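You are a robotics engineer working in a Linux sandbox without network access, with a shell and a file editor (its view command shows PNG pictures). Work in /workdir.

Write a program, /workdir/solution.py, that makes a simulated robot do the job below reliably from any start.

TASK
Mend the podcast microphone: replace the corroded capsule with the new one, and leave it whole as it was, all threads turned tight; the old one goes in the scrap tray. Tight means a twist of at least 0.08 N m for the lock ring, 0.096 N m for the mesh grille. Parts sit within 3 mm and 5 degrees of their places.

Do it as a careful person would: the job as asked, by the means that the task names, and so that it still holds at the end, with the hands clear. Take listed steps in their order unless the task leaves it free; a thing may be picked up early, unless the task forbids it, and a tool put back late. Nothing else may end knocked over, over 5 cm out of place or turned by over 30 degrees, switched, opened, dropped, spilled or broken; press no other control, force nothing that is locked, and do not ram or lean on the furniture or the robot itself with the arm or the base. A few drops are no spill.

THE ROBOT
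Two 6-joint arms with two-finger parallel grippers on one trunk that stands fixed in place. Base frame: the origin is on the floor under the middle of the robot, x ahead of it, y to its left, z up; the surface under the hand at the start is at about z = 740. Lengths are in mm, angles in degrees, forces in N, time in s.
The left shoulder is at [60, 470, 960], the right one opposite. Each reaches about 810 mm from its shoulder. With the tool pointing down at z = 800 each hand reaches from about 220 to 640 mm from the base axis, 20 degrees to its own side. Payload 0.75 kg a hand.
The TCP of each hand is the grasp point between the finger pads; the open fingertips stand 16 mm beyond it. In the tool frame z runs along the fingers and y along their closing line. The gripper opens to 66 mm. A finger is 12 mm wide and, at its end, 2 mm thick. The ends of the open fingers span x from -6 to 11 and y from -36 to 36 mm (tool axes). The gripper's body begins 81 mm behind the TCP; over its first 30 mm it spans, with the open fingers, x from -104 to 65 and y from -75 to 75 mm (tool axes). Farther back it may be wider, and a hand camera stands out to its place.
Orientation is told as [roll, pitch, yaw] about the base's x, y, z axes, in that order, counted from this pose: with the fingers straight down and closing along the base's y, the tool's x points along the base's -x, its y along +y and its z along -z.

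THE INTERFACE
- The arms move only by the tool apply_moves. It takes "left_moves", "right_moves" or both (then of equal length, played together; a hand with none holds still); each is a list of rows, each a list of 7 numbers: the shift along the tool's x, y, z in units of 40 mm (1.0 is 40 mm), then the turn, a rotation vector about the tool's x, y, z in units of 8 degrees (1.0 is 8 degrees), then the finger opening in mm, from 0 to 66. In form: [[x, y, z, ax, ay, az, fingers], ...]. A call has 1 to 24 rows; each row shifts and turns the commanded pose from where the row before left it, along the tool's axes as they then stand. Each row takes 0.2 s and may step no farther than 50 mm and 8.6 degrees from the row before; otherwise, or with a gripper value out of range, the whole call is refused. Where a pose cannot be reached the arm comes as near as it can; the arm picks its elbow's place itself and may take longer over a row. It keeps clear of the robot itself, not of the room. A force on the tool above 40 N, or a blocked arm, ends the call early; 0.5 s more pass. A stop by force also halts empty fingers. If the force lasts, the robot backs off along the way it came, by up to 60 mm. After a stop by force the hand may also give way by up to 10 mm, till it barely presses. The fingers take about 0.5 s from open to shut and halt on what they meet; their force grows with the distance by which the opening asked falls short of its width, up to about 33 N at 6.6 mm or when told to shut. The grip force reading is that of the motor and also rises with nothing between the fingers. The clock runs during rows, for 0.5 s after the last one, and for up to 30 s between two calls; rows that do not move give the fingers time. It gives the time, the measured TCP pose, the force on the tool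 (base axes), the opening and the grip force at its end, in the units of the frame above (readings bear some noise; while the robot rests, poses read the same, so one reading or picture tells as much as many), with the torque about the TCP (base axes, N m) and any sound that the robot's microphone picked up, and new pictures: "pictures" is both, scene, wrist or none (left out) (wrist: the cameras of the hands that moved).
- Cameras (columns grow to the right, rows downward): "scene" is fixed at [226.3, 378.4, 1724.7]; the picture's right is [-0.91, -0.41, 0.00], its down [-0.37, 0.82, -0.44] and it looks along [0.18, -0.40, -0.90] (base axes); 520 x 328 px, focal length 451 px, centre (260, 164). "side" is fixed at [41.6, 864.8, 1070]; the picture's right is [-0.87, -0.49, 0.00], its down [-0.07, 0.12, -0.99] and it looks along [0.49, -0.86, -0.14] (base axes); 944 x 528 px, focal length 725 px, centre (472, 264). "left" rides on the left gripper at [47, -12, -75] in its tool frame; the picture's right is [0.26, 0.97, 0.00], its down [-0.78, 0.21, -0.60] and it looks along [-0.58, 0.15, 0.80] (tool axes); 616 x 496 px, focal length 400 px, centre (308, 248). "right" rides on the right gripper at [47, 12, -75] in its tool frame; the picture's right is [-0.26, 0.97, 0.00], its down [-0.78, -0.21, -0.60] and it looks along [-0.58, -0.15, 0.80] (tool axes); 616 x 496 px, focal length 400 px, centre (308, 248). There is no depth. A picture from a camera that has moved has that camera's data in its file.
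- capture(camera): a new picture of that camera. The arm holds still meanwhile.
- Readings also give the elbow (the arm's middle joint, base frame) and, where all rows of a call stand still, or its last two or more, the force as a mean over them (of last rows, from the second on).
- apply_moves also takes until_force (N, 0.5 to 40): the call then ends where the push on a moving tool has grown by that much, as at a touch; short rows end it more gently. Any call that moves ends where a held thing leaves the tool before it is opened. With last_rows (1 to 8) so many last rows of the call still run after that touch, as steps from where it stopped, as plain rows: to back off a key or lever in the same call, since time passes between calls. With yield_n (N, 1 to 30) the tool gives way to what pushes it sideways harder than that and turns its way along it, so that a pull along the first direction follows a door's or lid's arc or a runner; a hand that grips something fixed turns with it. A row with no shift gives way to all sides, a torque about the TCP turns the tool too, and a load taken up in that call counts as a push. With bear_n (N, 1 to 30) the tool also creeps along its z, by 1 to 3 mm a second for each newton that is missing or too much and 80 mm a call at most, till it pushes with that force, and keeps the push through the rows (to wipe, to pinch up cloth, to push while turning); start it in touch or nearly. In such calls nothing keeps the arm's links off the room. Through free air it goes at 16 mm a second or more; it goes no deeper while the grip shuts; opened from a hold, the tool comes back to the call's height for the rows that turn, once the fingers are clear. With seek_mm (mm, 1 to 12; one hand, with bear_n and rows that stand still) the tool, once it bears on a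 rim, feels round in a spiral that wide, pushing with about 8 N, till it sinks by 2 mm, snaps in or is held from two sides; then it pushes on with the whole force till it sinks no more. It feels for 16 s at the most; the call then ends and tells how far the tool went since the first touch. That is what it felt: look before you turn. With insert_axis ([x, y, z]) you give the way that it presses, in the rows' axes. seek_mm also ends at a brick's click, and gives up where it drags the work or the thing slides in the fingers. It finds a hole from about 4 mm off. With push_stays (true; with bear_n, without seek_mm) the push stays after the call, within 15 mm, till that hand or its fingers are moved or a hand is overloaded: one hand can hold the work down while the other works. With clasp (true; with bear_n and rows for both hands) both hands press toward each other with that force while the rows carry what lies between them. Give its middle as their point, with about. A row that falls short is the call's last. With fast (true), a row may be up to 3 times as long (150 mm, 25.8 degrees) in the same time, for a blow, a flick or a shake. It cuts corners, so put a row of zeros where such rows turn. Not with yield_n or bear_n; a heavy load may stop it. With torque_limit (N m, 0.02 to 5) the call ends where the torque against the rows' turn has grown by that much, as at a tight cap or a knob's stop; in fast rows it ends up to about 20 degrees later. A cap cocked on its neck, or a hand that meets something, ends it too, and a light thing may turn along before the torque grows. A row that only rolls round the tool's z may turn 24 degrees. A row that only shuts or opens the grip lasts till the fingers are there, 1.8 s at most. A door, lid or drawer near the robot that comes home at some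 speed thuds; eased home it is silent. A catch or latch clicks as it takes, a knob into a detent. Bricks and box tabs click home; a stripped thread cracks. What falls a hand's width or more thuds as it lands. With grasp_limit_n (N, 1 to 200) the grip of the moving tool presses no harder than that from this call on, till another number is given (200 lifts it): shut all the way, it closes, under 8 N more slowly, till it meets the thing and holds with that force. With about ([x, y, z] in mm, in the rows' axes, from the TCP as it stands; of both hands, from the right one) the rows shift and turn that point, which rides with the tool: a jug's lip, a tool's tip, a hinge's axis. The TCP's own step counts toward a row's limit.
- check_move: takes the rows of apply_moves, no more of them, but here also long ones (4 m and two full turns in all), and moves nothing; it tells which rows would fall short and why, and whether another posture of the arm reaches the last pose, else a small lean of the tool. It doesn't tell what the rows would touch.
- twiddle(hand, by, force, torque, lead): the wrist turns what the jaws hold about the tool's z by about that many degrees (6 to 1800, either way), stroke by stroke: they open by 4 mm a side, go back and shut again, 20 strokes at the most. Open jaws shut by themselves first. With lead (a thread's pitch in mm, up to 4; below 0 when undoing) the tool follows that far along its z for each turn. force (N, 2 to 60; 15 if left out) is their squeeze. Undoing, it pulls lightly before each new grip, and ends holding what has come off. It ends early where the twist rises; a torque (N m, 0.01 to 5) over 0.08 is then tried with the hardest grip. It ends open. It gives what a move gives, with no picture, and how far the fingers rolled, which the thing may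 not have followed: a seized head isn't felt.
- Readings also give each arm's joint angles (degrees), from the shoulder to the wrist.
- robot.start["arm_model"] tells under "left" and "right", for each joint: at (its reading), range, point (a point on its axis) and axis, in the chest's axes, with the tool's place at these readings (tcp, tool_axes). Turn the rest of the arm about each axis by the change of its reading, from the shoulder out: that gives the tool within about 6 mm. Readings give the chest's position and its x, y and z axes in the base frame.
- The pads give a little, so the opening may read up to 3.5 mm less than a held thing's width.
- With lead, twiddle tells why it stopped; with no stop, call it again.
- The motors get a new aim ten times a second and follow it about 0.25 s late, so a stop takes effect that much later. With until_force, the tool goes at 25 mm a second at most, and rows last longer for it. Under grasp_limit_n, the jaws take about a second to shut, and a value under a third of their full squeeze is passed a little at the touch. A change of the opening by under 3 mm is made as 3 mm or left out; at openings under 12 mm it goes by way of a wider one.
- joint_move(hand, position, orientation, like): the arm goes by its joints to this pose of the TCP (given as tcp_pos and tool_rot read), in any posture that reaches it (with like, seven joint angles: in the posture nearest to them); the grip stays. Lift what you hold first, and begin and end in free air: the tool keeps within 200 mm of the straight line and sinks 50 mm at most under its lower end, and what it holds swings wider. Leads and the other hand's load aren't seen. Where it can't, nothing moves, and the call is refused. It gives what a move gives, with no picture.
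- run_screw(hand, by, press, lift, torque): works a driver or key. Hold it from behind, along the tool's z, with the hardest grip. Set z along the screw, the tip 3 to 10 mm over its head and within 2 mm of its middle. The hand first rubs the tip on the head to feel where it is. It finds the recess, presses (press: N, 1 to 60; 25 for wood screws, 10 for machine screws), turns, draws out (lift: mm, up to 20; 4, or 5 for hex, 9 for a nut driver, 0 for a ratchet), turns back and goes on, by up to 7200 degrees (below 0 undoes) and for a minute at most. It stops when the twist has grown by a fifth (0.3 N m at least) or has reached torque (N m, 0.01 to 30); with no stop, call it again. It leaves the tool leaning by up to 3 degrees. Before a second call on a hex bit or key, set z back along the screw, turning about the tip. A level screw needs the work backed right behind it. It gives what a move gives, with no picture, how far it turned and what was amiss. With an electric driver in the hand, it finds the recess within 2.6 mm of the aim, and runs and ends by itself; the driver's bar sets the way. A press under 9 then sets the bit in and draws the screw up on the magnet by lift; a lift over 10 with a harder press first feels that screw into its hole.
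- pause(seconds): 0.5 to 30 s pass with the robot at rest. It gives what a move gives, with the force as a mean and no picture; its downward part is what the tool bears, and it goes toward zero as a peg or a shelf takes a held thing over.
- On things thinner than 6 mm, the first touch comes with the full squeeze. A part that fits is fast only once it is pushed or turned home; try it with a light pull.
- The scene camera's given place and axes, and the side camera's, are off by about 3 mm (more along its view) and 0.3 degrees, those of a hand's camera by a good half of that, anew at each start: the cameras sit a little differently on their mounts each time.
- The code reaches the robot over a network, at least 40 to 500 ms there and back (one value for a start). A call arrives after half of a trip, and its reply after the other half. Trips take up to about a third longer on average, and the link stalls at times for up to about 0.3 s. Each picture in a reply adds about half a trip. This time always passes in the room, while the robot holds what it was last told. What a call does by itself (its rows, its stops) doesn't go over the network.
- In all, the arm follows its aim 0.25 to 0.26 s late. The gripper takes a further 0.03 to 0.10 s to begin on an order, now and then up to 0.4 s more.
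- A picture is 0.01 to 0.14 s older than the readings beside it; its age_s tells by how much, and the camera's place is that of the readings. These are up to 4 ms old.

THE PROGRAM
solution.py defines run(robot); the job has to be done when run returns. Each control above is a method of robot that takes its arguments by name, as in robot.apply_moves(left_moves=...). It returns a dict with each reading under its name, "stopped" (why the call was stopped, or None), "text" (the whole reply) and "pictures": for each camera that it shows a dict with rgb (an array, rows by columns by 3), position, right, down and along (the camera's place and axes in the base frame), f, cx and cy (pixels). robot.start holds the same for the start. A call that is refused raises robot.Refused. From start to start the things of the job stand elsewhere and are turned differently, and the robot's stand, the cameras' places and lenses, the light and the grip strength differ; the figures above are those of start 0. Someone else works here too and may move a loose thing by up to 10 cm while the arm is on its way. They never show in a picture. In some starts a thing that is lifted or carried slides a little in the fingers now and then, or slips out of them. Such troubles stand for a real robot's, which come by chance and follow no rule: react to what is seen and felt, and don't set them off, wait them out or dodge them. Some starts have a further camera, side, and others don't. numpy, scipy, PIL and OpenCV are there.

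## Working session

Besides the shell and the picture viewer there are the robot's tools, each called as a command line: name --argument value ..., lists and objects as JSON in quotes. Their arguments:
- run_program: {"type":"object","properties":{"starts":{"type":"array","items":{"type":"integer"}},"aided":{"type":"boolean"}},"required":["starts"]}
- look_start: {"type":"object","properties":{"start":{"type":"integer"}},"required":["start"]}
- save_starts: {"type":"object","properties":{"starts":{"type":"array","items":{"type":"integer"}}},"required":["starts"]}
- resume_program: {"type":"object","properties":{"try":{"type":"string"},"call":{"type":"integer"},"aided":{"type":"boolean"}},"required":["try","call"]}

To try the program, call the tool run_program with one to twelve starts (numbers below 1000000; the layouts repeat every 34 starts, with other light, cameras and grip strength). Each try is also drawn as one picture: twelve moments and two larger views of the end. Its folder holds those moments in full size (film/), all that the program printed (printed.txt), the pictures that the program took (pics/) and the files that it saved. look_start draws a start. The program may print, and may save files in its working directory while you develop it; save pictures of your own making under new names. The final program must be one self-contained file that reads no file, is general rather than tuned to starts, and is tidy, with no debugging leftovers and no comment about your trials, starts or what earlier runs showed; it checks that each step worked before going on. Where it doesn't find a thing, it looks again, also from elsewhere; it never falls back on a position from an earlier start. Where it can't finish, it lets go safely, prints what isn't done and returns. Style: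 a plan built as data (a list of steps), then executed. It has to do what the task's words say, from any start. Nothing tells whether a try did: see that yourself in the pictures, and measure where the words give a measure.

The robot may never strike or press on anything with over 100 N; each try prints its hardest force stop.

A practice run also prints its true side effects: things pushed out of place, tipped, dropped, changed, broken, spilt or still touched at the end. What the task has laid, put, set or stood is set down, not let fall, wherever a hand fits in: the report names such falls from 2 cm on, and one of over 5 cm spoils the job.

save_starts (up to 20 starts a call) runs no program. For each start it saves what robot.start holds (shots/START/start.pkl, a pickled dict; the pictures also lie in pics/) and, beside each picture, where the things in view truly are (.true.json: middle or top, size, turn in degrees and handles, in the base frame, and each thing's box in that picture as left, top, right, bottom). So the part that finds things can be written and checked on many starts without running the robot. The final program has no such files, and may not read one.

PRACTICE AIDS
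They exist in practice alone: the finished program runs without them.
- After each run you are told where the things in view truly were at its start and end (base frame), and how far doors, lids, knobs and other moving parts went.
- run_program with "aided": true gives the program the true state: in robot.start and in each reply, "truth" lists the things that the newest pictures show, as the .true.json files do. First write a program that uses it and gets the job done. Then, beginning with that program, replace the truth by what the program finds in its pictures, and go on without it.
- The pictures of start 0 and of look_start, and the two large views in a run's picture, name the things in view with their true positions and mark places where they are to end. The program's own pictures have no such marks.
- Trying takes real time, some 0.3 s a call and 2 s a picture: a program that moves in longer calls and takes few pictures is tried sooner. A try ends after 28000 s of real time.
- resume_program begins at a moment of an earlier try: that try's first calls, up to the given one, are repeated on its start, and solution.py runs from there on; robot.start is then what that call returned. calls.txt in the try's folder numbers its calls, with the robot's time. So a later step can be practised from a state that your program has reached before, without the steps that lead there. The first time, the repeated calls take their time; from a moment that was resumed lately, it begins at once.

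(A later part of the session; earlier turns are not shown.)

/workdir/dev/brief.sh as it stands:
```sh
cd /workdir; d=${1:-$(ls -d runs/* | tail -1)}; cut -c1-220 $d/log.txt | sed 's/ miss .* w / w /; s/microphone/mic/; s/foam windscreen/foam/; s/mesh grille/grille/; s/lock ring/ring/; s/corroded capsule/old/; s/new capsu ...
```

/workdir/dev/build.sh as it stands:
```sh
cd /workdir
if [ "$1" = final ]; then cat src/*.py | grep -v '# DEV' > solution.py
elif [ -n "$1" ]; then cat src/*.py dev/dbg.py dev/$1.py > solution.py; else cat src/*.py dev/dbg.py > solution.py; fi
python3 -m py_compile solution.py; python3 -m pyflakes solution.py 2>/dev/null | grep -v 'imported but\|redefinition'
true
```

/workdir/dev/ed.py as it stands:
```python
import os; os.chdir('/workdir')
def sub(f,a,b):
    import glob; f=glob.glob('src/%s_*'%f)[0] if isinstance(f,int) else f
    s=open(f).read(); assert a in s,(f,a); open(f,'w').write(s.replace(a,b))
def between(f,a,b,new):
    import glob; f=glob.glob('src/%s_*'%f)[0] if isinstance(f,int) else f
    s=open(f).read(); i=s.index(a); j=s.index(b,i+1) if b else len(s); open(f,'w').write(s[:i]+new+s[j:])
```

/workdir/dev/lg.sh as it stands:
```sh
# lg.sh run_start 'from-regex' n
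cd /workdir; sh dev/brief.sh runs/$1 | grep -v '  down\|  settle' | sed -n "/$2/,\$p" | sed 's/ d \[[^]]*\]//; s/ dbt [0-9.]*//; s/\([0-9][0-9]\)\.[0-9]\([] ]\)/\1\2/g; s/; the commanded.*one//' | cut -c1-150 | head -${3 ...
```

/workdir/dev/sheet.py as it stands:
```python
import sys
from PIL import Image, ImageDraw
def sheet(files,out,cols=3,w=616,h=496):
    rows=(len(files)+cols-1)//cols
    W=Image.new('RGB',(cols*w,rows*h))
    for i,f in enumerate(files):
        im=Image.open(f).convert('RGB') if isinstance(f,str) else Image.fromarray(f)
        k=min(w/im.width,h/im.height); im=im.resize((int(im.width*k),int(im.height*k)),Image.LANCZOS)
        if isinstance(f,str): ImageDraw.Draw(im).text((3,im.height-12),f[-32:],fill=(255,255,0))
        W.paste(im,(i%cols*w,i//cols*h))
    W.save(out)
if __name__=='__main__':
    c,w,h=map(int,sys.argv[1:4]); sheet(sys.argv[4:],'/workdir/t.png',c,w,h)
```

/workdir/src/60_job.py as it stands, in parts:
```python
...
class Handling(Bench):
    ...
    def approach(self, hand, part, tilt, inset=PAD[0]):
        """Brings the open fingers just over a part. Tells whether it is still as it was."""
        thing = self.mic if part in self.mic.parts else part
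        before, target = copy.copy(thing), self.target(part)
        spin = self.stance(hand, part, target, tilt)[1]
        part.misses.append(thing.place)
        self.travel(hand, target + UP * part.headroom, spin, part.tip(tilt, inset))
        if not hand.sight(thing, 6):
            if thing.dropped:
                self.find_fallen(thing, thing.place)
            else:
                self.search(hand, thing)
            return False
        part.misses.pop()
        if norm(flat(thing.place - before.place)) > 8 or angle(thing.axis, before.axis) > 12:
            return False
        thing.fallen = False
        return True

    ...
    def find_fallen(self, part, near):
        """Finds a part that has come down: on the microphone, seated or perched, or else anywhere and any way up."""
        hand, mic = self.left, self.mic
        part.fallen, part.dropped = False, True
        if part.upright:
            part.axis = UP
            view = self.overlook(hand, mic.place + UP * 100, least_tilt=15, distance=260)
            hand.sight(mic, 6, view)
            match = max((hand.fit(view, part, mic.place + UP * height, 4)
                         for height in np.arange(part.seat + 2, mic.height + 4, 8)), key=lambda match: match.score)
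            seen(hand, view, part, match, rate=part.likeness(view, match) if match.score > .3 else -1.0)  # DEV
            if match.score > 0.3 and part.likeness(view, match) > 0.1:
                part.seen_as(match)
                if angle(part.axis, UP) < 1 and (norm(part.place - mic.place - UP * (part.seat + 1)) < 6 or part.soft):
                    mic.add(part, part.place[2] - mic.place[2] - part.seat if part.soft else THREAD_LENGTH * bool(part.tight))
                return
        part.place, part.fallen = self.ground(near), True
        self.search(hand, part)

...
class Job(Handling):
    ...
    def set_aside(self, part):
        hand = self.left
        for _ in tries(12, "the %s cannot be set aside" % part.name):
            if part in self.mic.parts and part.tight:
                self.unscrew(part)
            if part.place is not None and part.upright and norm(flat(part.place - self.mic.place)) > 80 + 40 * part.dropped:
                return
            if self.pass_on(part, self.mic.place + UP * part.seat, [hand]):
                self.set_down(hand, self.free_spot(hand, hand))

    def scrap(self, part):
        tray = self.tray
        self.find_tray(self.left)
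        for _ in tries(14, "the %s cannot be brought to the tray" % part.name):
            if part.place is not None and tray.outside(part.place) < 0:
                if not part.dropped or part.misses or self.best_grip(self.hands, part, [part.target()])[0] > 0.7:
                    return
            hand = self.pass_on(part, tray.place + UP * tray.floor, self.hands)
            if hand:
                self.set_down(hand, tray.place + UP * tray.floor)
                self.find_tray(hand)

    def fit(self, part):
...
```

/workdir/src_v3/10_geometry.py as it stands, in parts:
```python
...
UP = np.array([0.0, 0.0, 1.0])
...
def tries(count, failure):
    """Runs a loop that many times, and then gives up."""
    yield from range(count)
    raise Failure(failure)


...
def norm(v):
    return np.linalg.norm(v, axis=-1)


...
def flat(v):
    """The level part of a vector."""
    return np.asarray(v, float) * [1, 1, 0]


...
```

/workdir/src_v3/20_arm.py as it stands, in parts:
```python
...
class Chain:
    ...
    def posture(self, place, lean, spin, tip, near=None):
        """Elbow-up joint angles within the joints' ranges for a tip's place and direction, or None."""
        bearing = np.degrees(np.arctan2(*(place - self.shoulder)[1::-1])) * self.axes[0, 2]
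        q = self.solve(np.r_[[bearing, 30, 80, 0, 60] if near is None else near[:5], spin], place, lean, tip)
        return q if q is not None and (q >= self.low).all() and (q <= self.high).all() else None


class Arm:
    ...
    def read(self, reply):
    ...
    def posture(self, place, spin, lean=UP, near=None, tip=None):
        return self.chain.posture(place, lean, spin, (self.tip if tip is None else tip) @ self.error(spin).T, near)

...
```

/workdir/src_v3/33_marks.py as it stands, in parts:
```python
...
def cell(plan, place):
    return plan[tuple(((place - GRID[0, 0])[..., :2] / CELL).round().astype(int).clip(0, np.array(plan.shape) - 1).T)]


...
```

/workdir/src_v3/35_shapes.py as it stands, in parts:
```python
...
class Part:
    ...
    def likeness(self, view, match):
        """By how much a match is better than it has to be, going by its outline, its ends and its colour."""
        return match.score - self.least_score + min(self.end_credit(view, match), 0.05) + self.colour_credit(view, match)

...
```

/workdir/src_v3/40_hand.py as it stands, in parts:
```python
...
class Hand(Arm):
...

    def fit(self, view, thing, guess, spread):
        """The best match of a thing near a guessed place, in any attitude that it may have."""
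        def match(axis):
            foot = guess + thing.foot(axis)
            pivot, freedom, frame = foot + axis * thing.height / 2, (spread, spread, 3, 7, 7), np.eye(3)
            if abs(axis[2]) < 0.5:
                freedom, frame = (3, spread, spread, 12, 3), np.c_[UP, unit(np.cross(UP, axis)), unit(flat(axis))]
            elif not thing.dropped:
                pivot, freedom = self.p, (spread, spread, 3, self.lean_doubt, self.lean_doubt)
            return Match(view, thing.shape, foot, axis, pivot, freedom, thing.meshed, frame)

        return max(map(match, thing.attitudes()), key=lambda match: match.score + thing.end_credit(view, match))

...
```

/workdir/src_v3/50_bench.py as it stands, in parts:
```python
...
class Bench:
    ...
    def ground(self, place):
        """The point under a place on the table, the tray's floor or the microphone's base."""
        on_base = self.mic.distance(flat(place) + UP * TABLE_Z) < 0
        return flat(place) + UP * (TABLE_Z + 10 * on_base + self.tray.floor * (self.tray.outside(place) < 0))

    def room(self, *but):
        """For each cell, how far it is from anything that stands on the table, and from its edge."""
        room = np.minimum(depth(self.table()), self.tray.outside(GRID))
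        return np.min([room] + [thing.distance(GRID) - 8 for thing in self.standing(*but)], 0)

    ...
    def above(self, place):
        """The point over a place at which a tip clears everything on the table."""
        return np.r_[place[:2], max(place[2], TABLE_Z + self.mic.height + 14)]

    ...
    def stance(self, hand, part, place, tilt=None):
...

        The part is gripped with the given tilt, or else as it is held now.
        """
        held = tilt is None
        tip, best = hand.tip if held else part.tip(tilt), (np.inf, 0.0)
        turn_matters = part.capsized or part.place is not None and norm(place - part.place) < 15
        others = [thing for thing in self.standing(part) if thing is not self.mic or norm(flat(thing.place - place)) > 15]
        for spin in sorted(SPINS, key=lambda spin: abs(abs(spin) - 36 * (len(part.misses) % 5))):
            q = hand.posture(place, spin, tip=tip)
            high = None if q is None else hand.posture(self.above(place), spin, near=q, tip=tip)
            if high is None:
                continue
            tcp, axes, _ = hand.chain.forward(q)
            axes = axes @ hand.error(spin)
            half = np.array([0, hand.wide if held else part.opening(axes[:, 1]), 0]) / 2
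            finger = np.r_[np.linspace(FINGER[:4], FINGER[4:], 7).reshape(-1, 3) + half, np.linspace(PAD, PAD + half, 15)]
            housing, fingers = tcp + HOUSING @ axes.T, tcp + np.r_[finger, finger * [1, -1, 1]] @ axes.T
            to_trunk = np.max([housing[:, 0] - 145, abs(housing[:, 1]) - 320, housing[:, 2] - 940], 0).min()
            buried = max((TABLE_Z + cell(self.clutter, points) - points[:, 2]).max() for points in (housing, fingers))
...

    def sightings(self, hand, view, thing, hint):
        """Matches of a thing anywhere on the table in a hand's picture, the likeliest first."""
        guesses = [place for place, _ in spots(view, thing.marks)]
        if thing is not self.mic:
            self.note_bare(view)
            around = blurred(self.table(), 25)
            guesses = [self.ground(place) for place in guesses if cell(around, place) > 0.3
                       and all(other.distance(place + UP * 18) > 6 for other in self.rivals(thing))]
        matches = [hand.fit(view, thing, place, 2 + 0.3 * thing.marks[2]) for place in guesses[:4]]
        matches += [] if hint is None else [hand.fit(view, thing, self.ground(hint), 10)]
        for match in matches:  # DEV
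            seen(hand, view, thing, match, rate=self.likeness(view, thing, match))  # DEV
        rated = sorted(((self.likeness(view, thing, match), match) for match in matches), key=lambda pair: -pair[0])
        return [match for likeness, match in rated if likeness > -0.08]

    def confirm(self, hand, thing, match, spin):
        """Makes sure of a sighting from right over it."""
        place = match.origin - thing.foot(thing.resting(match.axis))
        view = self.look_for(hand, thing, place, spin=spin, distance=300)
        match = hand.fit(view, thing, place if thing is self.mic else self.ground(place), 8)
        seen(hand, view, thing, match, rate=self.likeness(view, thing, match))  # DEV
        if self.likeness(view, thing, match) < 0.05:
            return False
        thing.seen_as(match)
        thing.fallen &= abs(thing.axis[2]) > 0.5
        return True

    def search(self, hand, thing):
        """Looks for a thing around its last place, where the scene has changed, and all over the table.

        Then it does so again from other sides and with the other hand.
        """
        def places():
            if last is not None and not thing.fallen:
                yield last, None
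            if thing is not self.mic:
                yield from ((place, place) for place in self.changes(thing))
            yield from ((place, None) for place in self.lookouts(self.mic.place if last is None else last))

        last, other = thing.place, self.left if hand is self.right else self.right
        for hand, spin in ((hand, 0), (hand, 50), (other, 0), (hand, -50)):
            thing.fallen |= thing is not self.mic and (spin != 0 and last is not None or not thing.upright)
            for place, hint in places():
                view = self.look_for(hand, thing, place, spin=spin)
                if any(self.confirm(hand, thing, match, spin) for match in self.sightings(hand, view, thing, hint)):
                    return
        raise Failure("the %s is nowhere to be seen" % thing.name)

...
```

```bash
cd /workdir; sh dev/lg.sh 052_start77 'FELL' 42 | cut -c1-130; echo; sh dev/lg.sh 052_start75 'FELL.*new' 30
```

```text
FELL [428 285 739] [0.0 0.0 1.0] T grille 427 289 769 y151 t0
way grille left 0 cramp 0.00
  #29 see grille [428 285 733] score 0.50
way grille left 0 cramp 0.00
  #30 see grille [425 283 731] score 0.52
way grille left 0 cramp 0.00
  #31 see grille [429 285 730] score 0.51
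way grille left 0 cramp 0.00
  #32 see grille [424 283 730] score 0.52
way grille left 0 cramp 0.00
  #33 see grille [424 281 731] score 0.45
way grille left 0 cramp 0.00
  #34 see grille [429 285 731] score 0.52
way grille left 0 cramp 0.00
  #35 see grille [427 283 733] score 0.45
way grille left 0 cramp 0.00
  #36 see grille [429 284 732] score 0.51
way grille left 0 cramp 0.00
  #37 see grille [433 284 725] score 0.45
  #38 see grille [437 283 727] score 0.33
grip grille t349 at [441 275 723] w 4.2  
way grille left 20 cramp 0.02
  #39 see grille [413 302 723] score 0.50 ax [-0.4 0.4 0.8]
way grille left 0 cramp 0.00
  #40 see grille [424 307 726] score 0.51
way grille left 0 cramp 0.00
  #41 see grille [421 306 729] score 0.52 ax [-0.3 0.3 0.9]
  #42 see grille [419 303 733] score 0.44
grip grille t387 at [428 295 730] w 38  
  #43 hold grille [8.8 -0.6 38] [-0.6 0.2] score 0.34
TROUBLE the grille cannot be set aside
spot [406 332 740] [0.0 0.0 1.0] cramp 0.00 1
  #44 hold grille [12 -0.4 37] [-3.7 -0.2] score 0.38
  #45 see grille [400 333 733] score 0.34
set down t422 at [407 331 728] w 57  T grille 396 340 769 y154 t0 | micro 435 195 796 y-53 t0

FELL [432 -20 740] [-0.0 -0.0 -1.0] T new 433 -20 755 y-79 t180
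way new right -40 cramp 0.06
  #58 see new [428 -16 708] score 0.96 ax [-0.0 0.0 -1.0]
  #59 see new [428 -17 709] score 0.93 ax [-0.0 0.0 -1.0]
grip new t542 at [427 -18 739] w 21  
spot [320 -172 740] [-0.8 0.6 -0.1] cramp 1.07 120
RETRY the right hand does not reach [ 321. -173.  736.]
spot [320 -172 740] [-0.8 0.6 -0.1] cramp 1.07 120
  #60 see new [311 -160 716] score 0.72 ax [-0.8 0.6 -0.1]
set down t646 at [321 -168 739] w 40  T new 324 -171 752 y-129 t98 | micro 369 96 796 y-101 t0
way new right -40 cramp 0.49
  #61 see new [309 -158 716] score 0.70 ax [-0.8 0.6 -0.1]
  #62 see new [307 -159 716] score 0.77 ax [-0.8 0.6 -0.1]
grip new t665 at [312 -162 736] w 18  
  #63 hold new [24 -0.2 21] [-48 0.1] score 0.78
spot [224 -70 740] [0.0 0.0 1.0] cramp 0.17 34
RETRY the right hand does not reach [224. -70. 867.]
spot [224 -70 740] [0.0 0.0 1.0] cramp 0.17 34
RETRY the right hand does not reach [224. -70. 867.]
spot [224 -70 740] [0.0 0.0 1.0] cramp 0.17 34
RETRY the right hand does not reach [224. -70. 867.]
spot [224 -70 740] [0.0 0.0 1.0] cramp 0.17 34
RETRY the right hand does not reach [224. -70. 867.]
spot [224 -70 740] [0.0 0.0 1.0] cramp 0.17 34
RETRY the right hand does not reach [224. -70. 867.]
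spot [224 -70 740] [0.0 0.0 1.0] cramp 0.17 34
RETRY the right hand does not reach [224. -70. 867.]
spot [224 -70 740] [0.0 0.0 1.0] cramp 0.17 34
RETRY the right hand does not reach [224. -70. 867.]
spot [224 -70 740] [0.0 0.0 1.0] cramp 0.17 34
```

```bash
cd /workdir; grep "see mesh\|hold mesh" runs/052_start77/log.txt | sed -n '1,14p' | cut -c1-140; cd runs/052_start77; python3 ../../dev/sheet.py 5 280 280 m028.jpg m029.jpg m030.jpg m031.jpg m033.jpg m037.jpg m038.jpg m043.jpg m044.jpg m045.jpg
```

```text
  #20 hold mesh grille [-16.1 -0.1 34.2] [14.1 0.0] d [-11.6 -0.1 -1.0 0.0 -6.6] score 0.13
  #22 see mesh grille [436.3 195.0 838.4] d [1.5 3.4 -0.8 -3.0 -1.7] score 0.26 dbt 2.44 like -1.00
  #23 see mesh grille [428.2 285.9 739.8] d [0.1 -0.1 -0.2 0.2 0.1] score 0.54 dbt 1.56 like 0.24
  #24 see mesh grille [587.6 72.9 703.0] d [0.8 1.0 -3.9 6.8 0.4] score 0.24 dbt 4.13 ax [-0.1 1.0 -0.0] like -1.00
  #25 see mesh grille [590.5 311.5 701.9] d [-0.5 -0.6 1.7 5.4 0.1] score 0.26 dbt 4.10 ax [-0.9 0.4 -0.0] like -1.00
  #26 see mesh grille [636.0 185.2 703.5] d [1.1 -16.3 7.0 0.4 -0.2] score 0.33 dbt 3.66 ax [-0.5 0.9 0.0] like -0.12
  #27 see mesh grille [428.1 285.9 739.9] d [2.1 -0.0 -0.1 0.2 0.1] score 0.52 dbt 1.57 like 0.22
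  #28 see mesh grille [428.2 285.9 739.4] d [0.1 -0.1 -0.6 0.0 0.1] score 0.57 dbt 1.35 like 0.27
  #29 see mesh grille [428.1 285.4 733.8] d [5.0 -5.0 -4.8 -8.9 -9.9] score 0.50 dbt 0.80
  #30 see mesh grille [425.3 283.4 731.3] d [-13.0 -1.9 1.4 -8.8 10.3] score 0.52 dbt 0.87
  #31 see mesh grille [429.8 285.2 730.5] d [16.6 3.3 3.4 -5.7 -14.0] score 0.51 dbt 0.82
  #32 see mesh grille [424.3 283.9 730.8] d [-16.7 -4.9 4.7 -12.9 8.5] score 0.52 dbt 0.94
  #33 see mesh grille [424.9 281.9 731.0] d [4.5 1.0 3.8 -6.8 0.8] score 0.45 dbt 0.63
  #34 see mesh grille [429.2 285.2 731.8] d [10.6 -0.3 1.7 -7.3 -12.8] score 0.52 dbt 0.73
```

View /workdir/t.png

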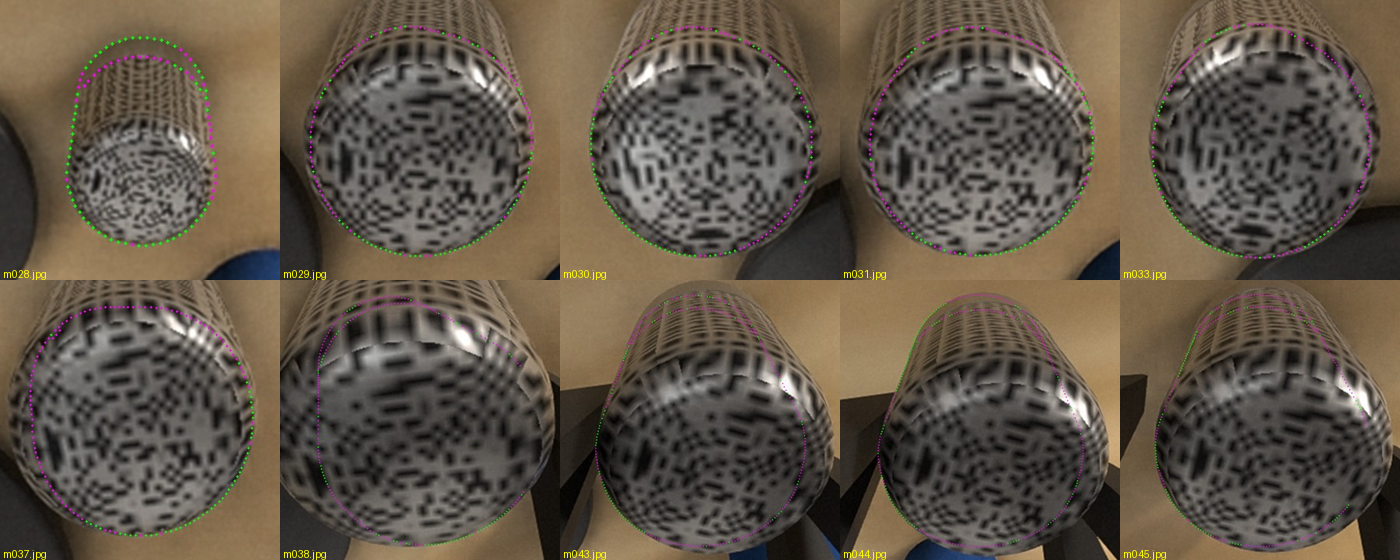

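```bash
cd /workdir; cat > /tmp/e.py <<'E'
exec(open('/workdir/dev/ed.py').read())
sub(40,'''    def fit(self, view, thing, guess, spread):''','''    def fit(self, view, thing, guess, spread, may_lean=False):''')
sub(40,'''            elif not thing.dropped:''','''            elif not may_lean:''')
sub(50,'''    def sightings(self, hand, view, thing, hint):''','''    def match(self, hand, view, thing, guess, spread):
        """The best match near a guessed place. A dropped thing may lean on what stands there."""
        match = hand.fit(view, thing, guess, spread)
        if thing.dropped and cell(self.room(thing), guess) < 30:
            leaning = hand.fit(view, thing, guess, spread, may_lean=True)
            return leaning if leaning.score > match.score + 0.06 else match
        return match

    def sightings(self, hand, view, thing, hint):''')
sub(50,'''[hand.fit(view, thing, place, 2 + 0.3''','''[self.match(hand, view, thing, place, 2 + 0.3''')
sub(50,'''[hand.fit(view, thing, self.ground(hint), 10)]''','''[self.match(hand, view, thing, self.ground(hint), 10)]''')
sub(50,'''match = hand.fit(view, thing, place if thing''','''match = self.match(hand, view, thing, place if thing''')
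sub(60,'''max((hand.fit(view, part, mic.place + UP * height, 4)''','''max((self.match(hand, view, part, mic.place + UP * height, 4)''')
sub(50,'''            q = hand.posture(place, spin, tip=tip)
            high = None if q is None else hand.posture(self.above(place), spin, near=q, tip=tip)
            if high is None:''','''            high = hand.posture(self.above(place), spin, tip=tip)
            q = None if high is None else hand.posture(place, spin, near=high, tip=tip)
            if q is None:''')
E
python3 /tmp/e.py; sh dev/lg.sh 052_start81 'FELL.*t180' 26 | cut -c1-140; sh dev/lg.sh 052_start81 'cramp 1.36' 44 | grep -v "#" | cut -c1-140; grep -c . runs/052_start78/log.txt; grep "^==" runs/052_start78/log.txt | tr '\n' ' '
```

```text
FELL [297 90 739] [-0.0 -0.0 -1.0] T grille 294 88 769 y-132 t180
way grille right -40 cramp 0.00
  #28 see mic [428 105 749] score 0.92
align right [-1.8 2.1 8.2] [47 11 -77] 2
  #29 see grille [284 94 679] score 0.64 ax [-0.0 0.0 -1.0]
way grille left -40 cramp 0.00
  #30 see grille [300 93 683] score 0.68 ax [0.1 0.1 -1.0]
way grille right -40 cramp 0.00
  #31 see grille [284 94 679] score 0.67 ax [-0.0 0.0 -1.0]
way grille left -40 cramp 0.00
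  #32 see grille [298 90 685] score 0.71 ax [0.0 0.0 -1.0]
way grille right -40 cramp 0.16
  #33 see grille [284 92 676] score 0.64 ax [-0.0 -0.0 -1.0]
way grille right -40 cramp 0.39
  #34 see grille [284 92 677] score 0.78 ax [-0.0 -0.0 -1.0]
  #35 see grille [284 92 677] score 0.55 ax [-0.0 -0.0 -1.0]
grip grille t339 at [284 92 735] w 40  
spot [328 -112 740] [-0.8 0.6 -0.0] cramp 0.00 50
ODD drop at row 4 24
RETRY the grille has slipped from the fingers
SLIPPED t377 at [328 -112 774] w 0.0  T micro 432 87 796 y-143 t0 | grille 342 -4 766 y-125 t108
  changes [452. 228.] [332.  -4.] 2
  #36 see grille [331 20 704] score 0.54 ax [-0.6 0.8 0.0] like 0.24
  #37 see grille [414 -68 703] score 0.30 ax [-0.9 0.4 0.0] like 0.00
  #38 see grille [565 -131 701] score 0.32 ax [-1.0 -0.0 0.0] like -0.50
  #39 see grille [639 -131 701] score 0.36 ax [-1.0 0.0 -0.0] like -0.43
way new right 35 cramp 1.36
way new left 0 cramp 1.37
way new right 20 cramp 1.34
grip new t902 at [457 37 742] w 30  
spot [328 -110 740] [0.1 1.0 -0.1] cramp 0.05 45
set down t942 at [333 -108 741] w 50  T new 325 -126 752 y-60 t98 | micro 432 87 796 y-143 t0
way new left -40 cramp 0.00
way new left -40 cramp 0.12
grip new t974 at [319 -116 735] w 18  
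STOPPED t979 at [318 -115 852] w 0.0 stopped in row 7 (left hand): the held thing left the tool 
RETRY the new has slipped from the fingers
SLIPPED t980 at [318 -114 851] w 0.0  T micro 432 87 796 y-143 t0 | new 296 -152 752 y-52 t98
  changes [ 286. -148.] [414. -86.] [362. 216.] [272. 142.] [354. -24.] [506. -92.] [362. -50.] [ 520. -124.] [316. 118.] 9
FELL [298 -147 739] [0.7 0.7 -0.1] T new 296 -152 752 y-52 t98
way new right -40 cramp 0.31
grip new t1046 at [299 -138 734] w 19  
spot [278 -114 740] [0.0 0.0 1.0] cramp 0.00 23
set down t1090 at [280 -112 727] w 38  T new 285 -112 755 y147 t0 | micro 432 87 796 y-143 t0
way new left 15 cramp 0.00
way new left 15 cramp 0.00
grip new t1131 at [287 -110 737] w 18  
986
== look over the bench t0 == pull off the foam windscreen t57 == bring the microphone within reach t94 == unscrew the mesh grille t123 == set the mesh grille aside t205 == unscrew the lock ring t247 == set the lock ring aside t335 == put the corroded capsule in the scrap tray t385 == put the new capsule in t484 == put the lock ring on t1506 == tighten the lock ring t1546 == put the mesh grille on t1672 == tighten the mesh grille t1789 == put the microphone back in its place t1925 == push the foam windscreen on t1925 == take the hands away t1984 
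```

```bash
cd /workdir; cat > /tmp/e.py <<'E'
exec(open('/workdir/dev/ed.py').read())
sub(60,'''if norm(flat(thing.place - before.place)) > 8 or''','''if norm(flat(thing.place - before.place)) > (20 if thing.dropped else 8) or''')
sub(60,'''tries(12, "the %s cannot be set aside"''','''tries(20, "the %s cannot be set aside"''')
sub(60,'''tries(14, "the %s cannot be brought''','''tries(20, "the %s cannot be brought''')
E
python3 /tmp/e.py; sh dev/lg.sh 052_start78 'SLIPPED.*new' 600 | sed '/^FELL/q' > /tmp/x; wc -l /tmp/x; head -3 /tmp/x; grep "see new \[3[2-5][0-9] -[3-6]" /tmp/x | head -20; grep -c changes /tmp/x
```

```text
300 /tmp/x
SLIPPED t558 at [448 89 859] w 0.0  heard: thud T micro 449 85 796 y-14 t0 | new 341 -51 752 y-23 t98
  #89 see mic [449 87 739] score 0.94
  #90 see new [436 96 839] score 0.60 like -0.90
  #91 see new [331 -61 719] score 0.56 ax [-0.5 -0.9 -0.1] like -0.14
  #107 see new [332 -62 722] score 0.68 ax [-0.2 -1.0 -0.1] like -0.02
  #111 see new [335 -63 719] score 0.75 ax [-0.3 -0.9 -0.1] like 0.05
  #112 see new [337 -64 719] score 0.60 ax [-0.3 -1.0 -0.2] like -0.10
  #130 see new [334 -63 720] score 0.70 ax [-0.3 -1.0 -0.2] like -0.00
  #134 see new [335 -62 718] score 0.74 ax [-0.3 -1.0 -0.1] like 0.04
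  #146 see new [323 -55 722] score 0.56 ax [-0.4 -0.9 -0.1] like -0.40
  #151 see new [327 -60 719] score 0.56 ax [-0.4 -0.9 -0.1] like -0.14
  #175 see new [336 -65 719] score 0.63 ax [-0.3 -0.9 -0.1] like -0.07
  #179 see new [336 -63 718] score 0.70 ax [-0.3 -1.0 -0.1] like -0.00
  #187 see new [336 -66 720] score 0.71 ax [-0.3 -0.9 -0.1] like 0.01
  #189 see new [336 -64 719] score 0.64 ax [-0.3 -0.9 -0.1] like -0.06
  #201 see new [332 -63 720] score 0.69 ax [-0.3 -0.9 -0.1] like -0.01
  #206 see new [334 -64 719] score 0.63 ax [-0.3 -0.9 -0.1] like -0.07
  #210 see new [338 -62 719] score 0.56 ax [-0.1 -1.0 -0.1] like -0.14
  #218 see new [332 -63 721] score 0.78 ax [-0.2 -1.0 -0.2] like 0.08
  #222 see new [334 -64 719] score 0.64 ax [-0.3 -0.9 -0.1] like -0.06
  #228 see new [353 -58 719] score 0.52 ax [0.9 -0.3 -0.1] like -0.18
  #240 see new [349 -40 719] score 0.59 ax [1.0 0.1 -0.1] like -0.11
  #257 see new [340 -61 718] score 0.71 ax [-0.3 -0.9 -0.1] like 0.01
4
```

```bash
cd /workdir; cat > /tmp/e.py <<'E'
exec(open('/workdir/dev/ed.py').read())
sub(50,'''    def confirm(self, hand, thing, match, spin):''','''    def confirm(self, hand, thing, match, spin, least):''')
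sub(50,'''        if self.likeness(view, thing, match) < 0.05:''','''        if self.likeness(view, thing, match) < least:''')
sub(50,'''for hand, spin in ((hand, 0), (hand, 50), (other, 0), (hand, -50)):''','''for hand, spin, least in ((hand, 0, 0.05), (hand, 50, 0.02), (other, 0, 0.0), (hand, -50, -0.04)):''')
sub(50,'''self.confirm(hand, thing, match, spin) for''','''self.confirm(hand, thing, match, spin, least) for''')
sub(50,'''from other sides and with the other hand.''','''from other sides and with the other hand, growing less exacting.''')
E
python3 /tmp/e.py; sh dev/build.sh
```

```text
(no output)
```

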